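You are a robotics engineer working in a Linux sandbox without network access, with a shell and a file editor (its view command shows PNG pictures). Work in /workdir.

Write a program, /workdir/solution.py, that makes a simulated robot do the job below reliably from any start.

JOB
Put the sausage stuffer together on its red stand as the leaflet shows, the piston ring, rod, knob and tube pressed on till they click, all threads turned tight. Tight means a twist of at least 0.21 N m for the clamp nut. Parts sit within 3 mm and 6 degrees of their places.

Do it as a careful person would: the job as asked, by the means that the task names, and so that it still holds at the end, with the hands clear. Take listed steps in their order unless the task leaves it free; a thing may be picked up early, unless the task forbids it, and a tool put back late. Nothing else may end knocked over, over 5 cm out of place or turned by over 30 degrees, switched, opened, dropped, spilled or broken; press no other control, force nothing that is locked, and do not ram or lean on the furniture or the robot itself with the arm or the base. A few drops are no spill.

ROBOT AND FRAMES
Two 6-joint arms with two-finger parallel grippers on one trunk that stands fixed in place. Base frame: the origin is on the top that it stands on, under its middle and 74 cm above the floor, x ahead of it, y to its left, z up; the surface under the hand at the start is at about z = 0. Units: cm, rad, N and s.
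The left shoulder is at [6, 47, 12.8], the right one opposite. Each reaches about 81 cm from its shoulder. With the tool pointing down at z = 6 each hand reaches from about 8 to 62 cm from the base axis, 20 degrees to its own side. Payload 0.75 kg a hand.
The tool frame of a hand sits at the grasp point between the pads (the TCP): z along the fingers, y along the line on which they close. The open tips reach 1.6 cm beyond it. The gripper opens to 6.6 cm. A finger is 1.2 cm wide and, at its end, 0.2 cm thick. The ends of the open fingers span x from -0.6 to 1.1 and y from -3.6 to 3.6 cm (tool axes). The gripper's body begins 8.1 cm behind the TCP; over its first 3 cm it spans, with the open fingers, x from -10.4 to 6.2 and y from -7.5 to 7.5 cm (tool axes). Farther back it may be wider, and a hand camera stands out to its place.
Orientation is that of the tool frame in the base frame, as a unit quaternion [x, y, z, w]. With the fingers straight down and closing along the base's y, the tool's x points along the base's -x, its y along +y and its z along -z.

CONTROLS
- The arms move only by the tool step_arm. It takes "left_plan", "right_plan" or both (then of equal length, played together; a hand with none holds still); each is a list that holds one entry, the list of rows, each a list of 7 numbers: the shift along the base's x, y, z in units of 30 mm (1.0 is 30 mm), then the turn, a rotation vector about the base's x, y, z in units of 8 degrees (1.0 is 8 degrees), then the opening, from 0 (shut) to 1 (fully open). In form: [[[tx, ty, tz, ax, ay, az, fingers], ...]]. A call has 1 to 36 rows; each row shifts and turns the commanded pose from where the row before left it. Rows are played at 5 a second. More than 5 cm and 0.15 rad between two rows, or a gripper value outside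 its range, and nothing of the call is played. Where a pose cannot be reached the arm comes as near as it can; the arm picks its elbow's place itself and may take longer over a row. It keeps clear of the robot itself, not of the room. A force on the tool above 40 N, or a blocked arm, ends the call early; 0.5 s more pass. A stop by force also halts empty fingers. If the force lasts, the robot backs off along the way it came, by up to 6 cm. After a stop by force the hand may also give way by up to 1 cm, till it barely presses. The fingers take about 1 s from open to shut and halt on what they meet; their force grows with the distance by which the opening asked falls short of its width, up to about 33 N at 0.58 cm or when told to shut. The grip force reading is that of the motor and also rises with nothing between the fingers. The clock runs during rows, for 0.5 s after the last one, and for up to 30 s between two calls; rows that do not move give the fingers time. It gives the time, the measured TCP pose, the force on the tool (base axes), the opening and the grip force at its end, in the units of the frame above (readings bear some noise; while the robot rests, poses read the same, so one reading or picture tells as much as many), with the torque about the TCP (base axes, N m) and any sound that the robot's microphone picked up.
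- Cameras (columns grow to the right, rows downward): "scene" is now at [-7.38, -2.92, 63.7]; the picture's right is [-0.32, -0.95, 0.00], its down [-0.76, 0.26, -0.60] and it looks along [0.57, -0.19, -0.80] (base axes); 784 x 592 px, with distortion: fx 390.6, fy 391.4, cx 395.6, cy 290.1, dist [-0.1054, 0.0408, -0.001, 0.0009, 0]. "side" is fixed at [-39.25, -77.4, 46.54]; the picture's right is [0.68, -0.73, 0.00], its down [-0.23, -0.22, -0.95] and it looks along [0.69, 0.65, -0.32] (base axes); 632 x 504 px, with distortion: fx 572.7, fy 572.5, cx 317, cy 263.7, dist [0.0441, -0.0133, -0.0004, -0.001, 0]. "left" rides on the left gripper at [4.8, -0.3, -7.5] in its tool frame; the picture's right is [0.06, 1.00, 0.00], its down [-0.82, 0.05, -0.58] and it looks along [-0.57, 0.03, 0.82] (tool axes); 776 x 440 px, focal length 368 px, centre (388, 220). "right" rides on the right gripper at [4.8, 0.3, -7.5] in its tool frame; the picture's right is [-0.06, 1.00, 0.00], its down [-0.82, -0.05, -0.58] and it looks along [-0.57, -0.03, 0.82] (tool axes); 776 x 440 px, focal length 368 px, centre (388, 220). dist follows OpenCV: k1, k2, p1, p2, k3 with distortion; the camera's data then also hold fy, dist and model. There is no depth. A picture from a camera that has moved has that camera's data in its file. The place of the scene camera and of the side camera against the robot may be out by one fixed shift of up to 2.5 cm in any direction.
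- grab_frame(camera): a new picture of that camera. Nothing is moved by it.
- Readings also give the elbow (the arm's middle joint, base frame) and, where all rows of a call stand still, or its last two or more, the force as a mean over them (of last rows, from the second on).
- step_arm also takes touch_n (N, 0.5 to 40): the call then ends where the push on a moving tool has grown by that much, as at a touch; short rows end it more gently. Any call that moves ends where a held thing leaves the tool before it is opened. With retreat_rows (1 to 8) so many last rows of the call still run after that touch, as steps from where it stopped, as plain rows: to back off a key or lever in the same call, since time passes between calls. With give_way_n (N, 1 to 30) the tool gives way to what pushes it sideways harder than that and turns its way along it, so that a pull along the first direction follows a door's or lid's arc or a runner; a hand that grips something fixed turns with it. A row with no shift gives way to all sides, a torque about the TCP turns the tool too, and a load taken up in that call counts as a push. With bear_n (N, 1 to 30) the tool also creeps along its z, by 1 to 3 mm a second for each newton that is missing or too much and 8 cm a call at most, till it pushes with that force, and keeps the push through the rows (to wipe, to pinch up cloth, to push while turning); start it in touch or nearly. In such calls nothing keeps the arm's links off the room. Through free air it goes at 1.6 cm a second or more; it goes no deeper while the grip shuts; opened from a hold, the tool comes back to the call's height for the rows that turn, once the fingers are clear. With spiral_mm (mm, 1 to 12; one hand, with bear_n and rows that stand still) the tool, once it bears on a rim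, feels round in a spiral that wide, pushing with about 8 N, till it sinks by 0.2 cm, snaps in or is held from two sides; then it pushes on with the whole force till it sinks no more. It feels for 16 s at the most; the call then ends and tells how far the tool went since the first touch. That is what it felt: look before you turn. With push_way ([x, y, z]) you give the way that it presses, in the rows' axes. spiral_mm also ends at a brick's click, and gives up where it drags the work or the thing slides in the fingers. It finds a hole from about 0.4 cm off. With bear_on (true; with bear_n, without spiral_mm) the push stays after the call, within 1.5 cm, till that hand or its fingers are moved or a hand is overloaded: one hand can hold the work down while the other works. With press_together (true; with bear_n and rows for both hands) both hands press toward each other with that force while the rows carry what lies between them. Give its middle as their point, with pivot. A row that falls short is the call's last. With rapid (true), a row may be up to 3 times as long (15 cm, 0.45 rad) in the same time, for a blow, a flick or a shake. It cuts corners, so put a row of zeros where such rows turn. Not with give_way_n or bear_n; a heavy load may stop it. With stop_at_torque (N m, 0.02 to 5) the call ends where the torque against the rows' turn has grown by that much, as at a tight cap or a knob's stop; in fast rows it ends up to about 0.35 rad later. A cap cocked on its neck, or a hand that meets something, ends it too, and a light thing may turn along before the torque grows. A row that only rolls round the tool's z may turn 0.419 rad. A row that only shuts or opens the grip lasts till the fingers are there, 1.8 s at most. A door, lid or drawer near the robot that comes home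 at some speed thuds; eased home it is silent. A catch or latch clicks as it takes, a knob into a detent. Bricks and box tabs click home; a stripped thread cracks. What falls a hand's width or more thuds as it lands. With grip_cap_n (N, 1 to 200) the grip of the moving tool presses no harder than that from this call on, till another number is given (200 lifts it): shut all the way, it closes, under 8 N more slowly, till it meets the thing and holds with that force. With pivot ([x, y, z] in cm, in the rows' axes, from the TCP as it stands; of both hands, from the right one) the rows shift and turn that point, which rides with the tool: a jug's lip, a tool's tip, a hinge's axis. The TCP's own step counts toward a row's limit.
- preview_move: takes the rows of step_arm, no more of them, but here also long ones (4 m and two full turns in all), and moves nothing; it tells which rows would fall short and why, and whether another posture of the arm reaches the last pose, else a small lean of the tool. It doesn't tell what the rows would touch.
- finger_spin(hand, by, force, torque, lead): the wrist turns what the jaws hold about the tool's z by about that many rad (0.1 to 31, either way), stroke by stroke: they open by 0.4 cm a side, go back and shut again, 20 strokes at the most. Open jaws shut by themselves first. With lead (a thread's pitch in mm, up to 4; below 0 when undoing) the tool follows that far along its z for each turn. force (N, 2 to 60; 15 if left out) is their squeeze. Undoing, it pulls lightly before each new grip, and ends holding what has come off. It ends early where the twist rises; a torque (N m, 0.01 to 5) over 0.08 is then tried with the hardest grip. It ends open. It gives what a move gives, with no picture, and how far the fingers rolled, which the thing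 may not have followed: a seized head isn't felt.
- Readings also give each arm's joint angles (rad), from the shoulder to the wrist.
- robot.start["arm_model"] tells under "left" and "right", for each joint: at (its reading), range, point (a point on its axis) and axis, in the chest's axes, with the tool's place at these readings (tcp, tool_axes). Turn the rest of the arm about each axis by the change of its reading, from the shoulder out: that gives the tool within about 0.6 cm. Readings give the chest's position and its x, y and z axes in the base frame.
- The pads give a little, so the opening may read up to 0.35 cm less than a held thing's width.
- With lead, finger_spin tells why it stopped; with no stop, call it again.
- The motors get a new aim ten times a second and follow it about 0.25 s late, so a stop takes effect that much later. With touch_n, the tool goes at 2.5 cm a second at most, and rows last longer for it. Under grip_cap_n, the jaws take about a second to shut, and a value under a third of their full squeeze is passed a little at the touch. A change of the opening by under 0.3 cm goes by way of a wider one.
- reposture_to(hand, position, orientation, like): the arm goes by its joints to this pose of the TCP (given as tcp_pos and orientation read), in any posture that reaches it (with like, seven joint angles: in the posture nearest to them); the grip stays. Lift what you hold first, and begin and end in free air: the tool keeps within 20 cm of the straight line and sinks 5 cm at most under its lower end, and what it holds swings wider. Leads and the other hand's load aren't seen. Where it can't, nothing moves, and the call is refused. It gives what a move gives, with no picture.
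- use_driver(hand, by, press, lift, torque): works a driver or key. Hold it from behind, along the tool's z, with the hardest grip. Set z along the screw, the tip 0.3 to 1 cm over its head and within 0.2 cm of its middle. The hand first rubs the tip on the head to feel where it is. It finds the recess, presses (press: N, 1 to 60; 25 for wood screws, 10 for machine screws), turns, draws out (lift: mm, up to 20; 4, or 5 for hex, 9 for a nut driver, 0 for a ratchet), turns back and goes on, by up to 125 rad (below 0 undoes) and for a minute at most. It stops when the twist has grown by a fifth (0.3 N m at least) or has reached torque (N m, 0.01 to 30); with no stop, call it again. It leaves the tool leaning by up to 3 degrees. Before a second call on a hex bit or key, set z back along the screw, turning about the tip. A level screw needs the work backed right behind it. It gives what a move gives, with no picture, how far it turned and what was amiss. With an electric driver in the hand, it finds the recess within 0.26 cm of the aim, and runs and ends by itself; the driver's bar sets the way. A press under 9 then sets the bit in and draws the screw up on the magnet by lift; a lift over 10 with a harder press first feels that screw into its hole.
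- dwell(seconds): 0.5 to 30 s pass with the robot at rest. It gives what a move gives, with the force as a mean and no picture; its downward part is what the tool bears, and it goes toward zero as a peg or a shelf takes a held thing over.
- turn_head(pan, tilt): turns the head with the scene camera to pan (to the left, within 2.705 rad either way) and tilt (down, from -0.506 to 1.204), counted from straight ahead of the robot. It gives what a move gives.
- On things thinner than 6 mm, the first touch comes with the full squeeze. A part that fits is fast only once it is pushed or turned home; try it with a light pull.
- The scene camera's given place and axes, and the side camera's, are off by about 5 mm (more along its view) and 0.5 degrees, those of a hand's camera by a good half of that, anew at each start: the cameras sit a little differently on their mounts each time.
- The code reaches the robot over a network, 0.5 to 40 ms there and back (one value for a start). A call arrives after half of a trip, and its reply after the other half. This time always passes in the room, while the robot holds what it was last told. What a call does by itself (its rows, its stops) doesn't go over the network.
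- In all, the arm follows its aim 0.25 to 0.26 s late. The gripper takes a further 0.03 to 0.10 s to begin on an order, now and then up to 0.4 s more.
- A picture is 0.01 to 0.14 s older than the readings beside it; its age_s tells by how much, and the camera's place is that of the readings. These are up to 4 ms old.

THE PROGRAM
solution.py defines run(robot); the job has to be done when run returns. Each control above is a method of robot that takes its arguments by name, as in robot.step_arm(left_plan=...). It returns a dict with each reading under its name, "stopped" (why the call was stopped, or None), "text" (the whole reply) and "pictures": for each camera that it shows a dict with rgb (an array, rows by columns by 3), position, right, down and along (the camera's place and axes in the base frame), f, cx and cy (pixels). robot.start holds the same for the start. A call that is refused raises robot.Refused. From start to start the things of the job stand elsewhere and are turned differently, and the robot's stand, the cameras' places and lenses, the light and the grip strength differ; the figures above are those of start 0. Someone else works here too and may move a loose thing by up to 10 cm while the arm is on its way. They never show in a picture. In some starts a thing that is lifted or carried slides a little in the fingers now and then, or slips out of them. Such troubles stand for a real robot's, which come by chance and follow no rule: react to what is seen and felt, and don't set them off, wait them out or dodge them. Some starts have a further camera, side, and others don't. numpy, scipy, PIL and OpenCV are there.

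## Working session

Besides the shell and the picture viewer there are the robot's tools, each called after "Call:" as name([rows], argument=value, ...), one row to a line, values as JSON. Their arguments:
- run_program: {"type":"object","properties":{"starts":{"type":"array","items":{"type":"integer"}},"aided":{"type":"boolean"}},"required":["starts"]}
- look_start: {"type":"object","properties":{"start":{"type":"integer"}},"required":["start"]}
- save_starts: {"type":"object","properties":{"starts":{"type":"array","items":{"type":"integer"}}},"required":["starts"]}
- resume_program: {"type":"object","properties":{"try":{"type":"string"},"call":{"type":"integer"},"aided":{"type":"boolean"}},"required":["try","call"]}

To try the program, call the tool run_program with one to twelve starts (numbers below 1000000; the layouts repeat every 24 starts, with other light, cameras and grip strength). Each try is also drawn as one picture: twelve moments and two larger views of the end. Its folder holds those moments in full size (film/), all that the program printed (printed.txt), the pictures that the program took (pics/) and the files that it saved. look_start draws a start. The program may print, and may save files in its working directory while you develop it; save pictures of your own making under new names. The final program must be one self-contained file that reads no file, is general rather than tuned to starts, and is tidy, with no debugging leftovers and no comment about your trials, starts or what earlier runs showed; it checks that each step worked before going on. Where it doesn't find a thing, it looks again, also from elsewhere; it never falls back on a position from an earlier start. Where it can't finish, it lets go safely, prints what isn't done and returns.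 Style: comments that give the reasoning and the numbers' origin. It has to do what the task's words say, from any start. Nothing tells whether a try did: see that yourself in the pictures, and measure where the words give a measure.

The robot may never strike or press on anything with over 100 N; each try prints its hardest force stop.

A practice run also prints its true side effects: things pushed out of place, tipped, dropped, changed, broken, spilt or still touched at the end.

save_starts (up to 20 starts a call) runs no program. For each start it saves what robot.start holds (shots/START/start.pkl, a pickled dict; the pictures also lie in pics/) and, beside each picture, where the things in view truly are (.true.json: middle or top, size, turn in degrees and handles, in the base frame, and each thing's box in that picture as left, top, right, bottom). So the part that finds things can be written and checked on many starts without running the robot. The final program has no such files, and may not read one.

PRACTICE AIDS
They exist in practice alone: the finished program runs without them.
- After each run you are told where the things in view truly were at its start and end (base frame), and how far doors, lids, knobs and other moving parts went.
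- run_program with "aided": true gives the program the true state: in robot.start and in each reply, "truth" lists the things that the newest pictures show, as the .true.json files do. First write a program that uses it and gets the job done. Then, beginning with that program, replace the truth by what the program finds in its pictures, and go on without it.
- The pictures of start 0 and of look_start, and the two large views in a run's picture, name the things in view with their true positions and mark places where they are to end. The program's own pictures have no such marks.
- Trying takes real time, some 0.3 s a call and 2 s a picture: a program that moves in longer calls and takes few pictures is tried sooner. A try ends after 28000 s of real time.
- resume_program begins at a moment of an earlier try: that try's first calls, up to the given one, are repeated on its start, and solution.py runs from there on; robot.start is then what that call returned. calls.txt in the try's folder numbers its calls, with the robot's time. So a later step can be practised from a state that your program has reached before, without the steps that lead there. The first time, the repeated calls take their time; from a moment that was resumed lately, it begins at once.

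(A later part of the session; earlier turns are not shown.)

```bash
cd /workdir && cat src/c_see.py src/c_see2.py
```

```text
# ---------------------------------------------------------------- pictures

class Picture:
    """One picture, the pose of its camera, and the maps that the searches read."""

    def __init__(self, data, camera=None, mount=None, opening=None):
        self.rgb = data["rgb"]
        given = np.array([data["right"], data["down"], data["along"]]).T
        self.camera = pose(data["position"], given) if camera is None else camera
        self.focal = np.array([data["f"], data.get("fy", data["f"])])
        self.centre = np.array([data["cx"], data["cy"]]) - 0.5
        self.dist = data.get("dist")
        # The square root evens out the grain between dark and bright places.
        self.fine = cv2.GaussianBlur(16 * np.sqrt(self.rgb.astype(np.float32) + 4), (0, 0), 0.7)
        logs = np.log(cv2.GaussianBlur(self.rgb.astype(np.float32), (0, 0), 1.0) + 6)
        self.hue = logs @ np.float32([[0, 1, 0], [1, -1, -1], [0, 0, 1]])  # see COLOURS
        self.table = np.zeros(3)
        self.open = np.zeros(self.rgb.shape[:2], np.uint8)
        self.open[4:-4, 4:-4] = 1
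        if mount is not None:
            self.mask_fingers(mount, opening)

    def mask_fingers(self, mount, opening):
        """Close the wedge behind each finger's outline, and the finger's base below it."""
        fingers = np.zeros_like(self.open)
        for side in (-1, 1):
            tip, heel, inner, outer = finger_corners(opening, side)
            base = np.array([3.0, side * (opening / 2 + 1.0), -5.2])
            wedge = [tip, heel, inner, base, outer + 0.8 * (outer - tip)]
            wedge, base = [self.pixels(put(inv(mount), p)) for p in (wedge, [base, base + [0, side, 0]])]
            far = [wedge[k] + 900 * unit(wedge[k] - wedge[k0]) for k, k0 in ((2, 1), (4, 0))]
            for corners in [wedge[0], wedge[1], *far], [base[0], base[0] + 30 * (base[1] - base[0]), far[0]]:
                cv2.fillConvexPoly(fingers, cv2.convexHull(np.int32(np.round(corners))), 1)
        self.open[cv2.dilate(fingers, np.ones((9, 9), np.uint8)) > 0] = 0

    def pixels(self, seen):
        """Pixels of points given in the camera's own frame; far outside for those behind it."""
        xy = np.clip(seen[..., :2] / np.maximum(seen[..., 2:], 0.1), -50, 50)
        if self.dist is not None:
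            k1, k2, p1, p2, k3 = self.dist
            x, y = xy[..., 0], xy[..., 1]
            rr = np.minimum(x * x + y * y, 2.5)
            skew = np.stack([2 * p1 * x * y + p2 * (rr + 2 * x * x),
                             2 * p2 * x * y + p1 * (rr + 2 * y * y)], -1)
            xy = xy * (1 + rr * (k1 + rr * (k2 + rr * k3)))[..., None] + skew
        return np.where(seen[..., 2:] > 0.1, xy * self.focal + self.centre, -1e3)

    def project(self, points):
        return self.pixels(put(inv(self.camera), points))

    def read(self, image, pixels):
        ij = np.rint(pixels).astype(int)
        return image[ij[..., 1].clip(0, len(image) - 1), ij[..., 0].clip(0, image.shape[1] - 1)]

    def shows(self, points, bodies):
        """Which points are in view: not behind a finger or one of the (solids, pose) bodies."""
        eye = self.camera[:3, 3]
        seen = self.read(self.open, self.project(points)) > 0
        rays, reach = unit(points - eye), norm(points - eye, axis=1)
        for solids, T in bodies:
            for solid in solids:
                i = np.flatnonzero(seen)
                seen[i] = solid.hit(put(inv(T), eye), rays[i] @ T[:3, :3]) > reach[i] - 0.06
        return seen

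    def outline(self, solids, T, others=()):
        """The body's visible edge samples: points, and their normals in the picture."""
        eye = put(inv(T), self.camera[:3, 3])
        points, ways = (np.vstack(v) for v in zip(*(s.edges(eye) for s in solids)))
        points, ways = put(T, points), unit(ways) @ T[:3, :3].T
        seen = self.shows(points, [(solids, T), *others])
        points, ways = points[seen], ways[seen]
        along = unit(self.project(points + 0.01 * ways) - self.project(points))
        return points, along[:, ::-1] * [-1, 1]

    def nearest_edges(self, pixels, normals, reach):
        """Along each normal: sub-pixel offset and strength of the best edge within reach."""
        steps = np.arange(-reach - 1, reach + 1.01, 0.5)
        profile = 0
        for aside in (-1, 0, 1):
            line = (pixels + aside * normals[:, ::-1] * [-1, 1])[:, None] + steps[:, None] * normals[:, None]
            profile += cv2.remap(self.fine, line.astype(np.float32), None, cv2.INTER_LINEAR,
                                 borderMode=cv2.BORDER_REPLICATE) / 3
        strength, steps = contrast(profile[:, 2:] - profile[:, :-2]), steps[2:-2]
        before, here, after = strength[:, :-2], strength[:, 1:-1], strength[:, 2:]
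        merit = here * (here >= before) * (here > after) * np.exp(-(steps / reach) ** 2)
        best = np.arange(len(pixels)), merit.argmax(1)
        bend = np.minimum(before[best] - 2 * here[best] + after[best], -1e-6)
        offset = steps[best[1]] + np.clip(0.25 * (before[best] - after[best]) / bend, -0.5, 0.5)
        return offset, here[best] * (merit[best] > 0)

    def support(self, solids, T, others, twists):
        """For each of these twists of the body, how well its outline lies on blurred edges."""
        points, normals = self.outline(solids, T, others)
        pixels = self.project(points + twists[:, None, :3] + np.cross(twists[:, None, 3:], points - T[:3, 3]))
        blurred = cv2.GaussianBlur(self.fine, (0, 0), 1.5)
        change = sum(self.read(slope, pixels) * normals[:, [k]]
                     for k, slope in enumerate(np.gradient(blurred, axis=(1, 0))))
        return (np.minimum(contrast(change), 2.5) * self.read(self.open, pixels)).sum(1)

    def evidence(self, solids, T, others, reach):
        """What the edges say about a twist of the body: information matrix, pull, and the
        share of its visible outline that lies on an edge of the picture."""
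        points, normals = self.outline(solids, T, others)
        if len(points) < 8:
            return np.zeros((6, 6)), np.zeros(6), 0.0
        pixels = self.project(points)
        offset, strength = self.nearest_edges(pixels, normals, reach)
        slide = np.stack([((self.project(points + 0.01 * e) - pixels) * normals).sum(1) / 0.01
                          for e in EYE[:3, :3]], 1)
        J = np.c_[slide, np.cross(points - T[:3, 3], slide)]
        # A clear edge is good to 0.7 px; faint ones (grain is about 2) and far ones count less.
        weight = np.clip((strength - 2) / 8, 0, 1) / (1 + (offset / (0.3 * reach)) ** 2) / 0.7 ** 2
        share = np.mean((strength > 3.5) & (np.abs(offset) < 1.2))
        return J.T @ (J * weight[:, None]), J.T @ (weight * offset), share


def contrast(change):
    """Size of a change of colour; hue counts double, as shadows and gloss leave it alone."""
    grey = change.mean(-1)
    return np.sqrt(grey ** 2 + 4 * ((change - grey[..., None]) ** 2).sum(-1))


def spread(shift, turn_degrees, axes=EYE):
    """Covariance of a twist from its standard deviations along the given axes."""
    sigma = np.r_[np.broadcast_to(shift, 3), np.radians(np.broadcast_to(turn_degrees, 3))]
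    return in_axes(axes) @ np.diag(sigma ** 2) @ in_axes(axes).T


def fit(pictures, solids, guess, doubt, others=(), reaches=(8, 6, 4, 3, 2.5, 2), start=None):
    """Pull a body onto the edges in the pictures, held to `guess` by the covariance `doubt`.

    Returns its pose, the best share of outline that any picture confirms, and the covariance.
    """
    T, prior = guess if start is None else start, inv(doubt)
    for reach in reaches:
        information, pull, shares = zip(*(p.evidence(solids, T, others, reach) for p in pictures))
        covariance = inv(sum(information) + prior)
        T = nudge(T, covariance @ (sum(pull) + prior @ twist_to(guess, T)))
    return T, max(shares), covariance


def seek(picture, solids, guess, doubt, others):
    """Fit a body that may lie too far from the guess for the nearest edges to be its own:
    start from the best of many poses within the doubt. Returns its pose and share."""
    twists = np.random.default_rng(0).normal(size=(1500, 6)) @ np.linalg.cholesky(doubt).T
    best = twists[np.argsort(-picture.support(solids, guess, others, twists))[:4]]
    starts = [guess] + [nudge(guess, twist) for twist in best]
    fits = [fit([picture], solids, guess, doubt, others, (6, 5, 4, 3, 2, 2), start) for start in starts]
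    return max(fits, key=lambda f: f[1])[:2]


# ---------------------------------------------------------------- finding things by colour

# Colours as (brightness, redness, blueness) = log G, log R/G, log B/G, each less the table's,
# which takes out the light and the camera's cast. Medians and spreads are of pixels on the parts.
RED = (-0.8, 0.95, 0.04), (0.5, 0.3, 0.12)
COLOURS = {
    "table": ((0.0, 0.0, 0.0), (0.4, 0.05, 0.05)),
    "stand": RED,
    "yoke": RED,
    "seal": ((-0.27, 0.68, -0.42), (0.3, 0.14, 0.14)),
    "piston": ((0.27, 0.10, 0.13), (0.2, 0.05, 0.05)),
    "ring": ((-1.15, 0.17, 0.05), (0.35, 0.12, 0.12)),
    "rod": ((-0.13, 0.15, 0.03), (0.25, 0.09, 0.1)),
    "barrel": ((0.2, 0.04, 0.14), (0.15, 0.05, 0.04)),
    "bush": ((-0.25, 0.35, -0.79), (0.45, 0.1, 0.27)),
    "nut": ((-0.92, 0.10, 0.11), (0.3, 0.07, 0.07)),
    "knob": ((-0.55, 0.33, -0.06), (0.3, 0.09, 0.1)),
    "tube": ((0.36, 0.11, 0.12), (0.25, 0.05, 0.05)),
}

# The table top is searched in cells: from the arms' bases to past the leaflet's foot,
# and from the right edge to the neighbouring kit.
CELL = 0.4
CELLS_X, CELLS_Y = np.arange(0, 60, CELL), np.arange(-60, 26, CELL)
CELLS = grid(CELLS_X, CELLS_Y)


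def likeness(hue, kind):
    middle, sigma = COLOURS[kind]
    return np.exp(-0.5 * (((hue - middle) / sigma) ** 2).sum(-1) ** 2 / 4)


def table_hue(pictures):
    """The commonest colour where the table lies in these pictures of one camera."""
    points = grid(np.arange(10, 48), np.arange(-40, 10), [0])
    hues = np.vstack([p.read(p.hue, p.project(points[p.shows(points, ())])) for p in pictures])
    middle = np.median(hues, 0)
    for width in (0.12, 0.08, 0.05, 0.05):
        middle = np.median(hues[norm((hues - middle)[:, 1:], axis=1) < width], 0)
    return middle


def plan_view(pictures, kind, z):
    """How like `kind` each cell looks at this height, and how well it is seen, by picture.
    Steep views count most, as less stands in their way."""
    points = np.c_[CELLS, np.full(len(CELLS), z)]
    like, weight = [], []
    for p in pictures:
        pixels = p.project(points)
        like.append(likeness(p.read(p.hue, pixels) - p.table, kind))
        weight.append(p.read(p.open, pixels) * unit(points - p.camera[:3, 3])[:, 2] ** 4)
    shape = len(pictures), len(CELLS_X), len(CELLS_Y)
    return np.reshape(like, shape), np.reshape(weight, shape)


def footprint(kind, T):
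    """Filter that answers a body seen from above: plus on it, minus in a band round it."""
    n = 2 * int(9 / CELL) + 1
    points = np.c_[grid(*[(np.arange(n) - n // 2) * CELL] * 2), np.zeros(n * n)]
    eye = 1000 * UP
    reach = [s.hit(put(inv(T), eye), unit(points - eye) @ T[:3, :3]) for s in SOLIDS[kind]]
    body = np.isfinite(reach).any(0).reshape(n, n).astype(np.uint8)
    if kind == "barrel":  # its far wall shows through it, so it looks solid
        body = (norm(points, axis=1) < 3).reshape(n, n).astype(np.uint8)
    disc = [cv2.getStructuringElement(cv2.MORPH_ELLIPSE, (k, k)) for k in (3, 7)]
    band = cv2.dilate(body, disc[1]) - cv2.dilate(body, disc[0])
    return body / body.sum() - 0.9 * band / band.sum()


def middle_of(kind):
    """The middle of a part's axis, in its own frame."""
    return shifted(z=max(s.height if isinstance(s, Slab) else s.outline[:, 1].max()
                         for s in SOLIDS[kind]) / 2)


def resting(kind):
    """The poses in which a part can rest on the table, its middle over the origin: on its
    underside first, then on each other edge of its outline's hull that has the centre of mass
    over it, its top towards x. Long thin parts don't stay standing."""
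    if kind == "yoke":
        return [EYE]
    outline, poses = SOLIDS[kind][0].outline, []
    r, z = ((outline[1:] + outline[:-1]) / 2).T
    centre = np.average(z, weights=r * r * np.diff(outline[:, 1])) * UP
    hull = cv2.convexHull(np.float32(np.vstack([outline, outline * [-1, 1]])))[:, 0]
    for a, b in zip(hull, np.roll(hull, -1, axis=0)):
        T = turned(y=np.degrees(abs(np.arctan2(b[1] - a[1], b[0] - a[0])))) @ inv(middle_of(kind))
        ends, top = put(T, [(a[0], 0, a[1]), (b[0], 0, b[1])]), put(T, centre)
        stable = ends[:, 0].min() - 0.1 < top[0] < ends[:, 0].max() + 0.1
        if stable and a[0] + b[0] >= 0 and norm(b - a) > max(0.8, 0.4 * (top[2] - ends[0, 2])):
            poses.append(shifted(z=-ends[0, 2]) @ T)
    return [T for T in sorted(poses, key=lambda T: -T[2, 2]) if T[2, 2] > -0.1 or kind not in SYMMETRIC]


def laid_out(kind):
    """How a part lies at the start: the rod in the rack's block, the rings on its rails, and
    the tube on its collar and tip."""
    if kind == "tube":
        return resting(kind)[1:2]
    return [shifted(z={"rod": 0.8, "seal": 1.75, "ring": 1.75}.get(kind, 0))]


def colour_heights(kind, rest):
    """The heights at which a resting part's colour is looked for."""
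    if rest[2, 2] > 0.99 and kind in ("rod", "barrel", "piston", "knob"):
        return {"rod": [7, 9, 11, 13, 15], "barrel": [2, 6, 10], "piston": [0.8], "knob": [2.3]}[kind]
    z = put(rest, part_points(kind))[:, 2]
    return [0.25 * z.min() + 0.75 * z.max() if abs(rest[2, 2]) > 0.99 else z.mean()]


def search(pictures, kind, rests, allowed, others, count=4):
    """Candidates for a part among the allowed cells, best first, as (merit, pose).

    Colour proposes them; the merit joins it with the share of the outline found as edges.
    """
    found = []
    for rest in rests:
        headings = range(0, 360, 12) if kind == "yoke" or abs(rest[2, 2]) < 0.99 else [0]
        views = [plan_view(pictures, kind, z) for z in colour_heights(kind, rest)]
        like = np.mean([(v * w).sum(0) / (w.sum(0) + 0.02) for v, w in views], 0)
        answers = np.array([cv2.filter2D(like, -1, footprint(kind, turned(z=h) @ rest)) for h in headings])
        score = np.where(allowed, answers.max(0).ravel(), 0)
        for _ in range(count):
            cell = score.argmax()
            if score[cell] < max(0.1, 0.4 * max([c for c, _ in found], default=0)):
                break
            heading = headings[answers.reshape(len(headings), -1)[:, cell].argmax()]
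            found.append((score[cell], shifted(*CELLS[cell]) @ turned(z=heading) @ rest))
            score[norm(CELLS - CELLS[cell], axis=1) < 2.5] = 0
    ranked = []
    for colour, T in sorted(found, key=lambda f: -f[0])[:count * len(rests)]:
        middle = (T @ middle_of(kind))[None, :3, 3]
        clear = [p for p in pictures if p.shows(middle, others)[0]]
        clear = sorted(clear, key=lambda p: norm(p.camera[:3, 3] - middle))[:4]
        if clear:
            T = fit(clear, SOLIDS[kind], T, spread([0.5, 0.5, 0.01], [0.1, 0.1, 6]), others, (8, 6, 4, 3, 2))[0]
            share = np.mean([p.evidence(SOLIDS[kind], T, others, 2)[2] for p in clear])
            ranked.append((share * np.sqrt(colour), T))
    return sorted(ranked, key=lambda f: -f[0])


def find_stand(picture):
    """Rough pose of the stand in the head camera's picture: red on its plate, none beside it."""
    red = likeness(picture.hue - picture.table, "stand")
    on = grid(np.linspace(-4.4, 4.4, 7), np.linspace(-6.9, 6.9, 9), [0.6])
    off = np.vstack([grid(np.linspace(-4, 4, 5), [-8.3, 8.3], [0.6]),
                     grid([-5.8, 5.8], [-7, -6, -5, 5, 6, 7], [0.4])])
    spots = grid(np.arange(15, 55, 0.5), np.arange(-45, 10, 0.5), [0])
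    best = 0.3, None
    for heading in span(45, 5):
        T = turned(z=heading)
        on_red, off_red = (picture.read(red, picture.project(spots[:, None] + put(T, p))).mean(1)
                           for p in (on, off))
        score = on_red - off_red
        if score.max() > best[0]:
            best = score.max(), shifted(*spots[score.argmax()]) @ T
    return best[1]


def spot_stand(picture, guess):
    """Move a guess of the stand across the view, by up to 160 px, onto the red in the picture."""
    step, margin = 4, 40
    red = ((likeness(picture.hue - picture.table, "stand") - 0.25) * picture.open)[::step, ::step]
    pixels = grid(*(np.arange(n) * step for n in red.shape))[:, ::-1]
    seen = inv(guess) @ picture.camera
    rays = unit(np.c_[(pixels - picture.centre) / picture.focal, np.ones(len(pixels))]) @ seen[:3, :3].T
    body = np.isfinite([s.hit(seen[:3, 3], rays) for s in SOLIDS["stand"][:2]]).any(0)
    body = body.reshape(red.shape).astype(np.uint8)
    pattern = 1.7 * body - 0.7 * cv2.dilate(body, np.ones((7, 7), np.uint8))
    match = cv2.matchTemplate(np.float32(np.pad(red, margin)), np.float32(pattern), cv2.TM_CCORR)
    across = step * (np.array(cv2.minMaxLoc(match)[3]) - margin) / picture.focal
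    return nudge(guess, np.r_[picture.camera[:3, :2] @ across * inv(seen)[2, 3], 0, 0, 0])
```

```bash
cd /workdir && cat src/e_room.py src/f_arm.py
```

```text
# ---------------------------------------------------------------- keeping clear

def box_points(low, high):
    """Points on a box's faces, close enough that a tie rod can't pass far between them."""
    points = grid(*(np.linspace(a, b, int((b - a) / 1.2) + 2) for a, b in zip(low, high)))
    return points[(np.isclose(points, low) | np.isclose(points, high)).any(1)]


# The gripper behind its fingers, in the tool frame, as measured with the other hand's camera:
# rail, its tapered plate, motor, the unused camera with its strut, the hand camera, the wrist.
HAND_BODY = np.vstack([box_points(*box) for box in [
    ((-2.4, -7.5, -10.7), (2.4, 7.5, -8.1)),
    *[((0.15 * y - 3.5, -y, -10.7), (3.5 - 0.15 * y, y, -10.3)) for y in (1, 2.5, 3.5, 5)],
    ((-2.5, -1.8, -14), (2.5, 1.8, -10.7)), ((-10.4, -2.1, -14.5), (-5, 2.1, -10.2)),
    ((-5, -1, -13), (-2.5, 1, -10.5)), ((3.5, -1.2, -9.5), (6.2, 1.2, -6.8)),
    ((-2.7, -2.7, -20), (2.7, 2.7, -14))]])
# One finger in slices: z, its reach along x, and along y beyond half the opening.
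FINGER = np.vstack([grid(np.linspace(x0, x1, 5), np.linspace(y0, y1, 3), [z]) for z, x0, x1, y0, y1 in [
    (1.6, -0.3, 0.85, 0, 0.2), (0.6, -0.6, 1.1, 0.1, 0.55), (-0.5, -0.95, 1.3, 0.2, 1.0),
    (-2, -1.5, 1.7, 0.35, 1.6), (-3.5, -2.0, 2.3, 0.5, 2.3), (-5, -2.6, 3.0, 0.6, 2.8),
    (-6.5, -2.6, 3.0, 0.3, 2.8), (-8, -2, 2, 0.3, 2.8)]])
# The forearm's underside, as (along it from the wrist, sideways, down): motors, then the tube.
FOREARM = [grid(np.arange(-2, 12, 1.2), span(4.4, 1.1), [2.3]), grid(np.arange(11.5, 28, 1.2), span(2.2, 1.1), [1.7])]
TIP = 1.6  # the fingertips' reach beyond the TCP
CLUTTER_TOP = 4  # the height of the rack and of the other kit's parts


def hand_points(opening):
    finger = FINGER + [0, opening / 2, 0]
    return np.vstack([HAND_BODY, finger, finger * [1, -1, 1]])


def part_points(kind):
    return np.vstack([s.edges(100 * np.ones(3))[0][::3] for s in SOLIDS[kind]])


def part_posts(kind, T):
    """Upright cylinders (x, y, radius, top) that enclose a part."""
    points = put(T, part_points(kind))
    if kind == "yoke":
        spine, radius = put(T, grid(span(5.6, 1.4), [0], [0])), 2.15
    elif abs(T[2, 2]) < 0.9:
        spine = put(T, np.linspace(0, 2, 8)[:, None] * middle_of(kind)[:3, 3])
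        radius = SOLIDS[kind][0].outline[:, 0].max()
    else:
        spine, radius = T[None, :3, 3], norm(points[:, :2] - T[:2, 3], axis=1).max()
    return [(x, y, radius, points[:, 2].max()) for x, y, _ in spine]


class Room:
    """What the arms must keep clear of: upright cylinders by name, and the leaning leaflet."""

    LEAFLET_LEAN, LEAFLET_TOP = 0.58, 26.5  # cm back for each cm up, and its height

    def __init__(self):
        self.leaflet_foot = np.inf
        # The head's pole, and each arm's base plate and shoulder.
        self.posts = {"robot": [(0, 0, 5.5, 10), (-2, 0, 4, 70)]
                      + [(6, y, r, top) for y in (-47, 47) for r, top in ((11, 2.5), (6.8, 18))]}

    def add_stand(self, T):
        posts = [(0, 0, 3.6, 6.4), (-4.2, 0, 1.55, 4.55), (-5.6, 0, 1.1, 4.1)]
        posts += [(x, y, 1.9, 0.9) for x in span(3.4, 3.4) for y in span(6, 3)]
        ties = [(0, y, 0.4, TIE_ROD_TOP) for y in (-TIE_ROD_Y, TIE_ROD_Y)]
        for name, local in ("stand", posts), ("tie rods", ties):
            self.posts[name] = [(*put(T, [x, y, 0])[:2], r, top) for x, y, r, top in local]

    def gap(self, points, without=()):
        """The least distance from the points to anything but the table and the named things."""
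        posts = np.array([p for name, group in self.posts.items() if name not in without for p in group])
        low, high = points.min(0) - 5, points.max(0) + 5
        posts = posts[(posts[:, 3] > low[2]) & ((posts[:, :2] + posts[:, 2:3] > low[:2])
                                                & (posts[:, :2] - posts[:, 2:3] < high[:2])).all(1)]
        x, y, z = points.T[:, :, None]
        to_posts = np.maximum(np.hypot(x - posts[:, 0], y - posts[:, 1]) - posts[:, 2], z - posts[:, 3])
        before = (self.leaflet_foot + self.LEAFLET_LEAN * z - x) / np.hypot(1, self.LEAFLET_LEAN)
        return min(to_posts.min(initial=5), np.maximum(before, z - self.LEAFLET_TOP).min())

    def arm_gap(self, kinematics, q, points, without=()):
        """The same for an arm: its forearm, and `points` that ride with its tool."""
        T, axes, joints = kinematics.forward(kinematics.bent(q))
        forearm = np.vstack([joints[4] + local @ [-axes[3], side, np.cross(side, axes[3])]
                             for local, side in zip(FOREARM, (axes[4], axes[2]))])
        return min(self.gap(put(T, points), without), self.gap(forearm, without),
                   put(T, HAND_BODY)[:, 2].min())


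def downward(heading, lean=0.0):
    """Tool pose with the fingers down. Its camera looks along `heading` (degrees from x),
    and the fingers lean that way by `lean`, about the line on which they close."""
    return turned(z=heading) @ turned(y=180 - lean)


# ---------------------------------------------------------------- moving

class Stuck(Exception):
    """An attempt that can't be finished."""


class Dropped(Stuck):
    """The part has left the fingers."""


class BadGrip(Stuck):
    """The part can't be fitted the way it is held."""


class Arm:
    """One arm, commanded in true poses.

    Friction and sag make each joint stop short of its aim, so the aim is set ahead of the
    wanted angle. What this model misses is followed, from move to move, by a Kalman filter.
    """

    # In rad, fitted to some hundred moves: friction, its growth with the load, and the sag.
    FRICTION = np.array([2, 9.5, 8.5, 3, 5, 4]) * 1e-3
    FRICTION_BY_LOAD = np.array([0, 3.7, 0, 0, 0, 0]) * 1e-3
    SAG_BY_LOAD = np.array([0, -8, -3.7, 0, 0, 0]) * 1e-3
    SCATTER = 0.003
    OPEN = 6.6

    def __init__(self, robot, side, room):
        self.robot, self.side, self.room = robot, side, room
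        self.model = Kinematics(robot.start["arm_model"][side], np.array(robot.start["chest position"]))
        self.opening = self.OPEN  # as asked; `width` is as read
        self.way = np.zeros(6)  # the direction in which each joint last moved
        self.heard = ""  # all sounds since this was last cleared
        self.read(robot.start)
        self.start_over()
        self.mount = inv(self.read_pose) @ Picture(robot.start["pictures"][side]).camera
        self.calibration = self.table = None

    def start_over(self):
        """The robot has taken the measured pose as its command, with the sag made up for."""
        sag = self.SAG_BY_LOAD * self.model.load(self.q)
        self.aim, self.miss_doubt = self.q.copy(), spread(0.2, 0.4)
        self.miss = -np.linalg.solve(self.to_joints(self.q), sag)

    def read(self, reply):
        """Take the joint angles (good to 0.5 mrad) sharpened by the TCP's reading (0.1 mm, 1 mrad)."""
        self.reply, self.width = reply, reply[self.side + "_gripper_width"]
        self.force, self.twist = np.array(reply[self.side + "_force"]), reply[self.side + "_ft_torque"][2]
        *axis, w = reply[self.side + "_orientation"]
        self.read_pose = pose(reply[self.side + "_tcp_pos"], rot(unit(np.array(axis)) * 2 * np.arctan2(norm(axis), w)))
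        q = np.array(reply[self.side + "_joint angles"])[JOINTS]
        T, J = self.model.jacobian(q)
        weighted = J.T / np.repeat([0.012, 0.001], 3) ** 2
        self.q = q + np.linalg.solve(weighted @ J + np.eye(6) / 0.0005 ** 2, weighted @ twist_to(self.read_pose, T))

    @property
    def pose(self):
        return self.model.true(self.q)

    def frame(self):
        return self.robot.grab_frame(camera=self.side)["pictures"][self.side]

    def look(self):
        mount = self.calibration.mount
        picture = Picture(self.frame(), self.pose @ mount, mount, self.width)
        picture.table = self.table
        return picture

    def play(self, twists, **options):
        """Play twists of the commanded pose as rows. False if the stop that was asked for came."""
        rows = [[*(t[:3] / 3), *(np.degrees(t[3:]) / 8), self.opening / self.OPEN] for t in twists]
        for first in range(0, len(rows), 36):
            try:
                self.read(self.robot.step_arm(**{self.side + "_plan": [rows[first:first + 36]]}, **options))
            except self.robot.Refused as refusal:
                raise Stuck(f"a move was refused: {refusal}") from None
            why, self.heard = self.reply["stopped"], self.heard + str(self.reply.get("heard", ""))
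            if why or "commanded pose is now" in self.reply["text"]:
                self.start_over()
            if (why and "left the tool" in why) or (self.opening == 0 and self.width < 0.3):
                raise Dropped("there is nothing between the fingers")
            if why and ("passed its limit" in why or not options):
                raise Stuck("the arm ran into something")
            if why:
                return False
        return True

    def send(self, aims):
        """Go through joint aims, one to a row where a row's limits (5 cm, 0.15 rad) allow."""
        twists, last = [], self.model.forward(self.aim)[0]
        for aim in aims:
            T = self.model.forward(aim)[0]
            step = twist_to(T, last)
            n = int(max(norm(step[:3]) / 4.9, norm(step[3:]) / 0.147)) + 1
            twists += [step / n] * n
            last, self.aim = T, aim
        self.play(twists)

    def to_joints(self, q):
        """Matrix from `miss` (a shift along the base's axes, a turn about the tool's) to joint angles."""
        T, J = self.model.jacobian(q)
        G = inv(J)
        return np.c_[G[:, :3], G[:, 3:] @ T[:3, :3]]

    def ahead(self, q, way):
        """The aim at which joints that move in these directions come to rest at q."""
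        load = self.model.load(q)
        friction = self.FRICTION + self.FRICTION_BY_LOAD * np.abs(load)
        return q + way * friction + self.SAG_BY_LOAD * load + self.to_joints(q) @ self.miss

    def learn(self, moved, travel):
        """Update `miss` from the joints that have just moved freely. It drifts by about
        3 mrad a joint for each radian of travel."""
        G = self.to_joints(self.q)
        self.miss_doubt += inv(G) @ np.diag(0.003 ** 2 * (travel + 0.05)) @ inv(G).T
        H, error = G[moved], np.clip(self.aim - self.ahead(self.q, self.way), -0.015, 0.015)[moved]
        gain = self.miss_doubt @ H.T @ inv(H @ self.miss_doubt @ H.T + self.SCATTER ** 2 * np.eye(len(H)))
        self.miss += gain @ error
        self.miss_doubt -= gain @ H @ self.miss_doubt

    def follow(self, path, pace, free=True):
        """Go through joint vectors at `pace` cm a row. `free`: nothing is touched on the way."""
        aims, aim, first, wanted, run = [], self.aim, self.q, self.q, np.zeros(6)
        for start, end in zip([self.q, *path], path):
            move = self.model.jacobian((start + end) / 2)[1] @ (end - start)
            n = int(max(norm(move[:3]) / pace, norm(move[3:]) / min(0.13, 0.06 * pace))) + 1
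            for q in np.linspace(start, end, n + 1)[1:]:
                # A joint is thrown into reverse only for more than an encoder's step.
                step = q - wanted
                moves = (step * self.way > 0) | (np.abs(step) > 0.0015)
                run = np.where(moves, step + run * (run * step > 0), run)
                self.way, wanted = np.where(moves, np.sign(step), self.way), np.where(moves, q, wanted)
                aim = np.where(moves, self.ahead(q, self.way), aim)
                aims.append(aim)
        self.send(aims)
        if free:
            self.learn(np.abs(run) > 0.012, np.abs(self.q - first))

    def move(self, goal, pace=1.5, free=True, partly=False):
        """Go along the straight line to a pose, or with `partly` as far as it is in reach."""
        start, path = self.pose, [self.q]
        move = twist_to(goal, start)
        n = int(max(norm(move[:3]) / pace, norm(move[3:]) / 0.1)) + 1
        while len(path) <= n and (q := self.model.solve(nudge(start, move * len(path) / n), path[-1])) is not None:
            path.append(q)
        if len(path) <= n and not partly:
            raise Stuck("a pose is out of reach")
        self.follow(path[1:], 1.01 * pace, free)

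    def withdraw(self, shift):
        self.move(pose(shift) @ self.pose, 0.9, partly=True)

    def settle(self, goal, way, tolerance, point=(0, 0, 0)):
        """Come to `goal` ready to go on along `way`, with the tool's `point` within the tolerance
        of that line and 2 mm along it. Joints stick and then jump, so a correction takes a
        run-up of 12 mrad, and each move still scatters by 0.6 mm: it is repeated till one is good."""
        self.move(goal)
        q, miss = self.model.solve(goal, self.q), self.miss.copy()
        if q is None:
            raise Stuck("a pose is out of reach")
        rate = np.linalg.solve(self.model.jacobian(q)[1], np.r_[way, 0, 0, 0])
        for _ in range(10):
            error = put(goal, point) - put(self.pose, point)
            if norm(np.cross(error, way)) < tolerance and abs(error @ way) < 0.2:
                break
            if norm((self.miss - miss)[:3]) > 0.7:  # the model is never that far out
                self.miss = miss
                raise Stuck("something is in the hand's way")
            self.way = np.where(rate > 0, 1, -1)
            back = self.ahead(q - self.way * np.maximum(0.4 * np.abs(rate), 0.012), -self.way)
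            self.send([back, back, self.ahead(q, self.way), self.ahead(q, self.way)])
            self.learn(self.way != 0, np.zeros(6))

    def grip(self, opening):
        """Move the fingers. The aim goes to the middle of the joints' friction first, so that
        the arm neither presses nor creeps when it is shaken."""
        self.opening, self.way = float(np.clip(opening, 0, self.OPEN)), np.zeros(6)
        self.send([self.ahead(self.q, self.way)] * 2)

    def roll(self, angle, step, **options):
        """Turn the last joint alone, by `step` rad a row."""
        axis = self.model.forward(self.aim)[0][:3, :3] @ rot(-self.miss[3:]) @ UP
        self.aim = self.aim + angle * np.eye(6)[5]
        self.miss[3:] = rot(-angle * UP) @ self.miss[3:]
        n = int(abs(angle) / step) + 1
        return self.play([np.r_[0, 0, 0, axis * angle / n]] * n, **options)

    def column(self, q):
        """Postures straight above this one, every 3 cm, as far as the arm reaches."""
        nodes, T = [q], self.model.true(q)
        while len(nodes) < 10 and (q := self.model.solve(shifted(z=3 * len(nodes)) @ T, q)) is not None:
            nodes.append(q)
        return nodes

    def route(self, ups, downs, free):
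        """The shortest way up one column, across by free postures and down the other (A*).
        Across, the joints move evenly, if need be by way of postures scattered round the columns."""
        def length(a, b):
            return norm((b - a) * [40, 40, 30, 10, 15, 5], axis=-1)  # cm that a radian moves the hand

        dice = np.random.default_rng(0)
        vias = [q for q in dice.choice(ups + downs, 400) + dice.normal(0, 0.3, (400, 6)) if self.model.allows(q)]
        nodes = np.array(downs + ups + vias)
        toll = np.r_[3 * np.arange(len(downs)), 3 * np.arange(len(ups)), [12] * len(vias)]
        todo, rest = {k for k, q in enumerate(nodes) if free(q)}, length(nodes, downs[0])
        queue = [(toll[k] + rest[k], toll[k], [k]) for k in sorted(todo) if 0 <= k - len(downs) < len(ups)]
        heapq.heapify(queue)
        rest[:len(downs)] = 0
        for _ in range(4000 if min(todo, default=np.inf) < len(downs) else 0):
            if not queue:
                break
            _, cost, way = heapq.heappop(queue)
            a, b = nodes[way[-2:][0]], nodes[way[-1]]
            if way[-1] not in todo or not all(map(free, np.linspace(a, b, int(length(a, b) / 1.5) + 2))):
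                continue
            if way[-1] < len(downs):
                # Doubled corners give the lagging arm time to reach them.
                return ups[1:way[0] - len(downs)] + list(np.repeat(nodes[way], 2, axis=0)) + downs[:way[-1]][::-1]
            todo.remove(way[-1])
            costs = cost + length(b, nodes) + toll
            for k in todo:
                heapq.heappush(queue, (costs[k] + rest[k], costs[k], way + [k]))
        return None

    def travel(self, q_goal, loads=(np.zeros((0, 3)),), opening=None):
        """Go by a clear way, with the first of `loads` (points in the tool frame) for which there
        is one. On the move the arm strays by up to 1 cm, so narrow ways are taken slowly, and a
        narrow end from rest."""
        def gap(q):
            return self.room.arm_gap(self.model, q, points, ["clutter"])

        def free(q):
            return gap(q) > margin and put(self.model.true(q), points)[:, 2].min() > CLUTTER_TOP + margin

        for load, margin in itertools.product(loads, (1.5, 1.0, 0.5)):
            points = np.vstack([hand_points(max(self.width, opening or 0)), load])
            if path := self.route(self.column(self.q), self.column(q_goal), free):
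                break
        else:
            raise Stuck("there is no clear way for the arm")
        end = []
        while gap(path[-1]) <= margin:
            end.insert(0, path.pop())
        self.opening = opening or self.opening
        self.follow(path, margin * (1.7 if len(load) else 2.3))
        if end:
            self.settle(self.model.true(path[-1]), -UP, 0.15)
            self.follow(end, 1.0)
```

```bash
cd /workdir && cat src/d_kin.py src/d_kin2.py; cat dev/exp_drop.py dev/exp_drop_data.py; cat dev/state.py dev/lib.py dev/sub.py
```

```text
# ---------------------------------------------------------------- the arm's model

JOINTS = [0, 1, 3, 4, 5, 6]  # the reading at index 2 belongs to no joint


class Kinematics:
    """The right arm as its model gives it, and as it truly is: each joint is off by a
    constant and sags with the weight that it carries."""

    def __init__(self, model, chest):
        self.rest = np.array(model["at"])[JOINTS]
        self.points = np.array(model["point"])[JOINTS] + chest
        self.axes = unit(np.array(model["axis"])[JOINTS])
        self.limits = np.array(model["range"])[JOINTS]
        u, _, v = np.linalg.svd(np.array(model["tool_axes"]).T)
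        self.tool = pose(np.array(model["tcp"]) + chest, u @ v)
        self.offset, self.sag = np.zeros(6), np.zeros(6)

    def forward(self, q):
        """Tool pose, and each joint's axis and a point on it."""
        R, t, axes, points = EYE[:3, :3], np.zeros(3), [], []
        for axis, point, angle in zip(self.axes, self.points, q - self.rest):
            axes.append(R @ axis)
            points.append(R @ point + t)
            R = R @ rot(axis * angle)
            t = points[-1] - R @ point
        return pose(t, R) @ self.tool, np.array(axes), np.array(points)

    def jacobian(self, q):
        T, axes, points = self.forward(q)
        return T, np.c_[np.cross(axes, T[:3, 3] - points), axes].T

    def load(self, q):
        """Gravity's torque on each joint, in units of the hand's weight at 30 cm. The hand's
        mass lies about 12 cm behind the TCP; forearm and upper arm weigh about as much."""
        T, axes, points = self.forward(q)
        masses = [(1, 0.3 * points[1] + 0.7 * points[2]), (2, points[3]), (5, put(T, [0, 0, -12]))]
        return sum(-np.cross(axes, middle - points)[:, 2] * (np.arange(6) <= last)
                   for last, middle in masses) / 30

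    def bent(self, q):
        return q + self.offset + self.sag * self.load(q)

    def true(self, q):
        return self.forward(self.bent(q))[0]

    def allows(self, q):
        """Keep off the joints' ends, and off the stretched elbow and wrist, where the arm is soft."""
        inside = (q > self.limits[:, 0] + 0.04) & (q < self.limits[:, 1] - 0.04)
        return inside.all() and q[2] > 0.4 and q[4] > 0.15

    def solve(self, goal, q=None):
        """The readings at which the tool truly has this pose, or None: those near q, or
        else those with the elbow up and the wrist within half a turn of its middle."""
        fresh = q is None
        if fresh:
            way = goal[:2, 3] - 20 * goal[:2, 2] - self.points[0, :2]  # to the wrist
            waist = np.arctan2(way[1], way[0])
            q = np.array([waist, 0, 1.5, 0, 1.4, waist - np.arctan2(-goal[0, 1], goal[1, 1])])
        for _ in range(20):
            if fresh:
                q[5] = (q[5] + np.pi) % (2 * np.pi) - np.pi
            T, J = self.jacobian(self.bent(q))
            error = twist_to(goal, T)
            if np.abs(error).max() < 2e-4:
                return q if self.allows(q) else None
            step = np.linalg.lstsq(J, error, rcond=1e-5)[0]
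            q = q + step * min(1, 0.5 / np.abs(step).max())
        return None


class Calibration:
    """Fits an arm's joint offsets and sag, its camera's mount and the stand's place to all
    pictures of the stand at once. What a picture says is kept as a sighting:
    (readings, stand in the camera's frame, information and pull along the stand's axes)."""

    # Expected sizes: offsets of some degrees, sag of one, and the mount as the fingers show it.
    SIGMA = np.r_[[0.06] * 6, [0.02] * 6, [0.03] * 3, [0.003] * 3]

    def __init__(self, kinematics, mount, stand, stand_doubt):
        self.kinematics, self.sightings = kinematics, []
        self.first_mount = self.mount = mount
        self.first_stand = self.stand = stand
        self.sigma = np.r_[self.SIGMA, stand_doubt]
        self.x = np.zeros(21)
        kinematics.offset, kinematics.sag = np.zeros((2, 6))

    def camera(self, q):
        return self.kinematics.true(q) @ self.mount

    def play(self, q, point, joint_doubt=0.0006):
        """Covariance of the twist, about `point`, by which a picture may differ from the model.
        The default is the encoders' step of 1.5 mrad and the readings' rounding."""
        T, J = self.kinematics.jacobian(self.kinematics.bent(q))
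        J = carry(T[:3, 3], point) @ J * joint_doubt
        return J @ J.T + spread(0.015, 0.04)

    def sight(self, picture, q, others=(), reach=2):
        """Fit the stand in one picture, near to where the model expects it."""
        picture.camera = self.camera(q)
        doubt = self.play(q, self.stand[:3, 3], 0.001 * reach)
        T = fit([picture], SOLIDS["stand"], self.stand, doubt, others, (max(reach, 4), reach))[0]
        information, pull, share = picture.evidence(SOLIDS["stand"], T, others, reach)
        A = in_axes(T)
        return (q, inv(picture.camera) @ T, A.T @ information @ A, A.T @ pull), share

    def solve(self):
        model = self.kinematics
        for _ in range(2):
            normal, right = np.diag(self.sigma ** -2), -self.x / self.sigma ** 2
            at, A = self.stand[:3, 3], in_axes(self.stand)
            for q, seen, information, pull in self.sightings:
                T, J = model.jacobian(model.bent(q))
                camera = T @ self.mount
                J = carry(T[:3, 3], at) @ J
                G = -np.c_[J, J * model.load(q), carry(camera[:3, 3], at) @ in_axes(T), -np.eye(6)[:, [0, 1, 5]]]
                information = A @ information @ A.T
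                pull = A @ pull + information @ twist_to(camera @ seen, self.stand)
                soften = G.T @ inv(np.eye(6) + information @ self.play(q, at))
                normal, right = normal + soften @ information @ G, right + soften @ pull
            self.x += np.linalg.solve(normal, right)
            model.offset, model.sag = self.x[:6], self.x[6:12]
            self.mount = nudge(self.first_mount, self.x[12:18])
            self.stand = nudge(self.first_stand, np.r_[self.x[18:20], 0, 0, 0, self.x[20]])

    def begin(self, pictures, readings):
        """From where the red lies down to sub-pixel edges. Returns the share of outline found."""
        for _ in range(2):
            self.sightings = []
            for picture, q in zip(pictures, readings):
                picture.camera = self.camera(q)
                T = spot_stand(picture, self.stand)
                information = in_axes(T).T @ inv(spread([0.4, 0.4, 3], 10, picture.camera)) @ in_axes(T)
                self.sightings.append((q, inv(picture.camera) @ T, information, np.zeros(6)))
            self.solve()
        for reach in 12, 12, 8, 8, 6, 6, 4, 4, 3, 2, 2:
            self.sightings, shares = map(list, zip(*(self.sight(p, q, (), reach)
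                                                     for p, q in zip(pictures, readings))))
            self.solve()
        for picture, q in zip(pictures, readings):
            picture.camera = self.camera(q)
        return np.mean(shares)


def measure_mount(frames, nominal, opening):
    """The camera's true place against the fingers. They are dark and stay put while the
    background changes, so a bright percentile of all frames shows just their outline."""
    outline = dict(frames[0], rgb=np.percentile([f["rgb"] for f in frames], 75, axis=0))
    edges, doubt = finger_edges(opening), spread(0.3, 0.2)
    T = fit([Picture(outline, nominal)], edges, EYE, doubt, (), (36, 30, 20, 12, 8, 4))[0]
    T = fit([Picture(f, nominal) for f in frames], edges, EYE, doubt, (), (4, 3, 2), T)[0]
    return inv(T) @ nominal




# ======== experiment: let parts fall on purpose (not part of the final program)
_ORDER = ["seal", "piston", "ring", "yoke", "bush", "nut 1", "nut 2", "knob", "tube"]
_X = {"todo": None, "n": 0}
_carry = Job.carry_to
def _carry2(self, T):
    import sys
    if _X["todo"] is None:
        _X["dice"] = np.random.default_rng(int(abs(self.stand[0, 3]) * 1e6) % 100000)
        _X["todo"] = _PLAN(_X["dice"])
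    name, arm = self.held[0], self.arm
    if sys._getframe(1).f_code.co_name != "bring" or name not in _X["todo"]:
        return _carry(self, T)
    _X["todo"].remove(name)
    u, send = _X["dice"].uniform(0.25, 1.25), arm.send
    def drop():
        arm.opening = self.opening + 0.8 if self.opening < 5.8 else 6.6
        arm.play([np.zeros(6)] * 8); arm.start_over()
        print(f"DROP {name} u {u:.2f} at {(inv(self.stand) @ arm.pose @ self.held[1])[:3, 3]}")
        raise Dropped("let fall on purpose")
    def cut(aims):
        del arm.send
        send(aims[:max(1, int(u * len(aims)))]); drop()
    if u < 1: arm.send = cut
    _carry(self, T); drop()
Job.carry_to = _carry2
_over = Job.overhead
def _over2(self, point, turn, *a):
    out = _over(self, point, turn, *a)
    if out and _X.get("rec") is not None:
        p = out[0]; tr = _LOG[-1]["r"].get("truth") or []
        _X["rec"]["views"].append(dict(data=dict(_LOG[-1]["pics"]["right"]), camera=p.camera, mount=self.arm.calibration.mount, width=self.arm.width, table=p.table, truth=tr))
    return out
Job.overhead = _over2
_hunt = Job.hunt
def _hunt2(self, name):
    _X["n"] += 1
    rec = _X["rec"] = dict(name=name, seen=self.last_seen.get(name), views=[], parts=dict(self.parts), stand=self.stand, posts=dict(self.room.posts), foot=self.room.leaflet_foot)
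    try:
        if _X.get("material"):
            for turn in 0, 70, -70: self.overhead(np.r_[self.last_seen[name], 0], turn)
            raise Stuck("material only")
        _hunt(self, name)
    finally:
        _X["rec"] = None; rec["found"] = self.parts.get(name)
        _pk.dump(rec, open(f"hunt{_X['n']}.pkl", "wb"))
        c = self.stand[:3, 3]
        tr = {str((np.round(np.array(t["centre"]) - c, 1).tolist(), t["tilt"])) for v in rec["views"] for t in v["truth"] if _NAMES.get(t["name"]) == kind_of(name)}
        F = rec["found"]
        print(f"HUNT {name} {len(rec['views'])} views truth {' '.join(tr)} found", None if F is None else ((F @ middle_of(kind_of(name)))[:3, 3] - c).round(1), None if F is None else round(np.degrees(np.arccos(np.clip(F[2, 2], -1, 1)))))
Job.hunt = _hunt2
TABLE_SPOTS_ALL = TABLE_SPOTS
def _PLAN(dice): return _ORDER[dice.choice([0, 0, 1, 1, 2, 3, 3, 4, 5, 7]):]
_att = Job.attempt
def _att3(self, step, *args):
    if _X.get("material"):
        if step == "mount" and args[0] in _X["todo"]:
            self.held = None
            for k in range(2):
                try:
                    if k == 0:
                        self.pick(args[0]); self.bring(self.at({"nut 1": 18.8, "nut 2": 18.8, "tube": 3, "yoke": 17.6, "bush": 17.6, "knob": 20}.get(args[0], 6), {"nut 1": -5.4, "nut 2": 5.4}.get(args[0], 0)) @ turned(z=90), 6) if args[0] != "tube" else self.fit_tube()
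                    else: self.hunt(args[0])
                except Stuck as e:
                    print("material", args, e)
                    if self.held:
                        self.last_seen[self.held[0]] = (self.arm.pose @ self.held[1])[:2, 3]
                        if not isinstance(e, Dropped): self.arm.grip(6.6)
                    self.held = None
        return True
    if not _att(self, step, *args):
        print("FAILED", step, args); _X["material"] = True
        if self.held: self.arm.grip(6.6); self.held = None
    return True
Job.attempt = _att3
_hunt3 = Job.hunt
def _hunt4(self, name):
    if _X.get("lost") == name: raise Stuck("given up")
    try: _hunt3(self, name)
    except Stuck: _X["lost"] = name; raise
Job.hunt = _hunt4
# state.py: load a saved Job state offline
exec(open('/workdir/dev/lib.py').read())
class U(pickle.Unpickler):
    def persistent_load(s,k): return None if k=='robot' else globals()[k]
def state(run,k):
    n,step,d=U(open(f'/workdir/runs/{run}/state{k}.pkl','rb')).load()
    j=Job.__new__(Job);j.__dict__=d;return j
import glob,pickle,sys,os
sys.path.insert(0,'/workdir')
from mont import mont
for _f in sorted(glob.glob('/workdir/src/*.py')): exec(compile(open(_f).read(),_f,'exec'))
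from scipy.spatial.transform import Rotation as Ro
np.set_printoptions(precision=2,suppress=True,linewidth=200)
def drawn(pic,bodies,s=1,gamma=.6,box=None,others=(),mask=False):
    im=(255*(pic.rgb[...,::-1]/255.)**gamma).astype(np.uint8)
    if mask: im[...,0][pic.open==0]=160
    im=cv2.resize(im,None,fx=s,fy=s,interpolation=cv2.INTER_CUBIC);U=[]
    for k,(so,T) in enumerate(bodies):
        P,n=pic.outline(so,T,[b for j,b in enumerate(bodies) if j!=k]+list(others));u=pic.project(P);U.append(u)
        for v in u: cv2.circle(im,tuple(np.round((v+.5)*s-.5).astype(int)),1 if s>2 else 0,((255,255,0),(0,255,255),(255,0,255))[k%3],-1)
    if box is not None:
        if np.isscalar(box): c=pic.project(bodies[0][1][:3,3]) if not len(U[0]) else (U[0].min(0)+U[0].max(0))/2;box=(int(c[0]),int(c[1]),box,box)
        im=cv2.getRectSubPix(im,(2*box[2]*s,2*box[3]*s),(box[0]*s-.5,box[1]*s-.5))
    return im
NAMES={'base seal':'seal','stuffer barrel':'barrel','piston':'piston','yoke bar':'yoke','guide bush':'bush','piston ring':'ring','push rod':'rod','clamp nut':'nut','palm knob':'knob','stuffing tube':'tube'}
def true_pose(t):
    if t['name']=='stuffing tube': return shifted(*t['centre'])@turned(z=t['yaw']-90)@turned(y=t['tilt'])@shifted(z=-5)
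    return shifted(*t['centre'][:2],t['foot_top_z'][0])@turned(z=t['yaw'])
def true_bodies(truth): return [(NAMES[t['name']],true_pose(t)) for t in truth if t['name'] in NAMES]
def sub(path, old, new):
    path = {"G": "src/g_job.py", "F": "src/f_arm.py", "C": "src/c_see.py", "C2": "src/c_see2.py", "E": "src/e_room.py", "H": "src/h_run.py", "A": "src/a_geo.py", "B": "src/b_parts.py"}.get(path, path)
    s = open("/workdir/" + path).read()
    assert s.count(old) == 1, (s.count(old), path, old)
    open("/workdir/" + path, "w").write(s.replace(old, new))
```

```bash
cd /workdir && cat dev/tr.sh dev/fits.py; ls runs | tail -30; grep -n "confirm\|moved" runs/025_start102/trace.txt | grep -v "fit loose\|sight_stand\|firm \(seal\|piston\|ring\|rod\|barrel\|yoke\|knob\|tube\)" | grep "confirm\|has been" | head -20; grep -n "fit confirm\|has been" runs/025_start118/trace.txt
```

```text
#!/bin/bash
# tr.sh run from-step to-step [width] : compact trace
awk -v a=$2 -v b=$3 'BEGIN{s=1} NR==1&&/^@/{s=$2+1} {if (s>=a && s<=b) print} /^= step/{s=$3+1}' /workdir/runs/$1/trace.txt | sed -e 's/  */ /g' -e 's/\[ /[/g' -e 's/ sd\[.*//' -e 's/moved //' -e 's/ step r/ r/' -e 's/, / /g' -e 's/ cpu[0-9]*//' -e 's/(right hand)//' -e 's/; the commanded.*//' -e "s/'//g" -e "s/stops so far[^|]*//" | grep -v -e "plan_grasp \[" -e "^ File" -e '^ *[~^]*$' | cut -c1-${4:-420}
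# fits.py RUN NAME [who] [box] [scale] [cols]: draw logged fits
exec(open('/workdir/dev/lib.py').read())
def load(run):
    D=pickle.load(open('/workdir/runs/'+run+'/log.pkl','rb'));return {e['n']:e for e in D['log']},D['fits']
def picture_of(L,f):
    d=list(L[f['n']]['pics'].values())[0];d=dict(d,rgb=cv2.imdecode(d['rgb'],1))
    p=Picture(d,f['camera'],f['mount'] if 'dist' not in d or d['dist'] is None else None,f['width']);p.table=f['table'];return p
def others_of(f): return [(SOLIDS[n],T) for n,T in f['others'] if n]
if __name__=='__main__':
    a=sys.argv+[None]*5;ims=[]
    for run in a[1].split(','):
        L,F=load(run)
        for f in F:
            if f['name'] in a[2].split(',') and f['n'] and (a[3] in (None,'all') or f['who'] in a[3].split(',') or str(f['n']) in a[3].split(',')):
                p=picture_of(L,f);im=drawn(p,[(SOLIDS[f['name']],f['T'])],int(a[5] or 1),box=int(a[4]) if a[4] and a[4]!='0' else None,others=others_of(f))
                cv2.putText(im,f"{run[4:]} #{f['n']} {f['who']} {f['share']:.2f}",(3,14),0,.45,(0,255,0));ims.append(im)
    c=int(a[6] or 2);ims+=[ims[0]*0]*(-len(ims)%c)
    cv2.imwrite('/workdir/v/a.png',np.vstack([np.hstack(ims[i:i+c]) for i in range(0,len(ims),c)]))
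024_start106
024_start107
024_start108
024_start109
024_start110
024_start111
025_start102
025_start103
025_start107
025_start110
025_start112
025_start113
025_start114
025_start115
025_start116
025_start117
025_start118
025_start119
026_start120
026_start121
026_start122
026_start123
026_start124
026_start125
026_start126
026_start127
026_start128
026_start129
026_start130
026_start131
354:    fit confirm bush share 0.46 moved mm[-0.38 -0.69 -0.02] deg[-0.   -0.02 -0.  ] at[10.51 21.05  0.  ] axis[-0.03 -0.01]
355:mount bush: the bush has been moved
365:    fit confirm bush share 0.31 moved mm[-3.57  0.36 -0.03] deg[-0.06  0.17  0.01] at[10.02 20.97 -0.  ] axis[0.17 0.06]
366:mount bush: the bush has been moved
376:    fit confirm bush share 0.48 moved mm[-0.49 -0.56 -0.04] deg[ 0.01 -0.02 -0.  ] at[10.51 21.06 -0.01] axis[-0.02 -0.01]
434:    fit confirm nut share 0.57 moved mm[-1.86 -1.58 -0.05] deg[-0.08 -0.   -0.  ] at[-7.78 17.36 -0.  ] axis[-0.01  0.09]
525:    fit confirm nut share 0.68 moved mm[-0.9   0.02 -0.06] deg[-0.09  0.03 -0.  ] at[ -5.4  -11.72   0.  ] axis[0.03 0.09]
38:    fit confirm seal share 0.87 moved mm[2.29 0.53 0.05] deg[ 0.24 -0.83  0.06] at[ -7.21 -24.78   1.75] axis[-0.85 -0.24]
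72:    fit confirm piston share 0.87 moved mm[1.96 0.17 0.12] deg[ 0.14 -0.44 -0.02] at[-10.47  -3.05  -0.01] axis[-0.45 -0.17]
120:    fit confirm ring share 0.75 moved mm[ 1.02 -0.53  0.18] deg[ 0.2  -0.75 -0.03] at[  2.05 -24.21   1.8 ] axis[-0.77 -0.23]
166:    fit confirm rod share 0.79 moved mm[2.12 1.85 0.02] deg[ 0.31 -0.22  0.08] at[  9.58 -23.68   0.8 ] axis[-0.21 -0.31]
225:    fit confirm barrel share 0.56 moved mm[-0.55 -1.42 -0.07] deg[-0.1   0.01 -0.02] at[-9.82  7.38 -0.01] axis[-0.07  0.16]
275:    fit confirm yoke share 0.94 moved mm[1.83 0.56 0.26] deg[-0.13 -0.47 -0.16] at[-11.31 -13.66   0.02] axis[-0.48  0.2 ]
351:    fit confirm bush share 0.90 moved mm[ 0.45 -1.15 -0.15] deg[-0.18  0.03 -0.01] at[ 5.74 12.49 -0.02] axis[0.   0.16]
405:    fit confirm nut share 0.52 moved mm[-0.99 -1.56 -0.03] deg[-0.08  0.06  0.  ] at[12.51 11.6  -0.  ] axis[0.06 0.09]
499:    fit confirm nut share 0.44 moved mm[-0.87 -2.48 -0.04] deg[-0.13  0.13 -0.  ] at[ 1.88 25.88  0.  ] axis[0.13 0.14]
500:mount nut 2: the nut 2 has been moved
510:    fit confirm nut share 0.42 moved mm[-1.54  0.09 -0.08] deg[-0.14  0.21 -0.  ] at[ 1.74 25.91 -0.01] axis[0.22 0.15]
511:mount nut 2: the nut 2 has been moved
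521:    fit confirm nut share 0.88 moved mm[ 2.53  2.06 -0.04] deg[ 0.01  0.1  -0.01] at[ 2.13 26.08 -0.01] axis[0.11 0.  ]
710:    fit confirm knob share 0.65 moved mm[ 0.31 -1.52 -0.17] deg[-0.26 -0.01  0.01] at[-7.96 18.29 -0.01] axis[-0.02  0.26]
750:    fit confirm tube share 0.86 moved mm[4.97 1.3  0.08] deg[-0.08  0.27 -0.08] at[ 8.87 -8.56  1.73] axis[-54.39 -17.27]
```

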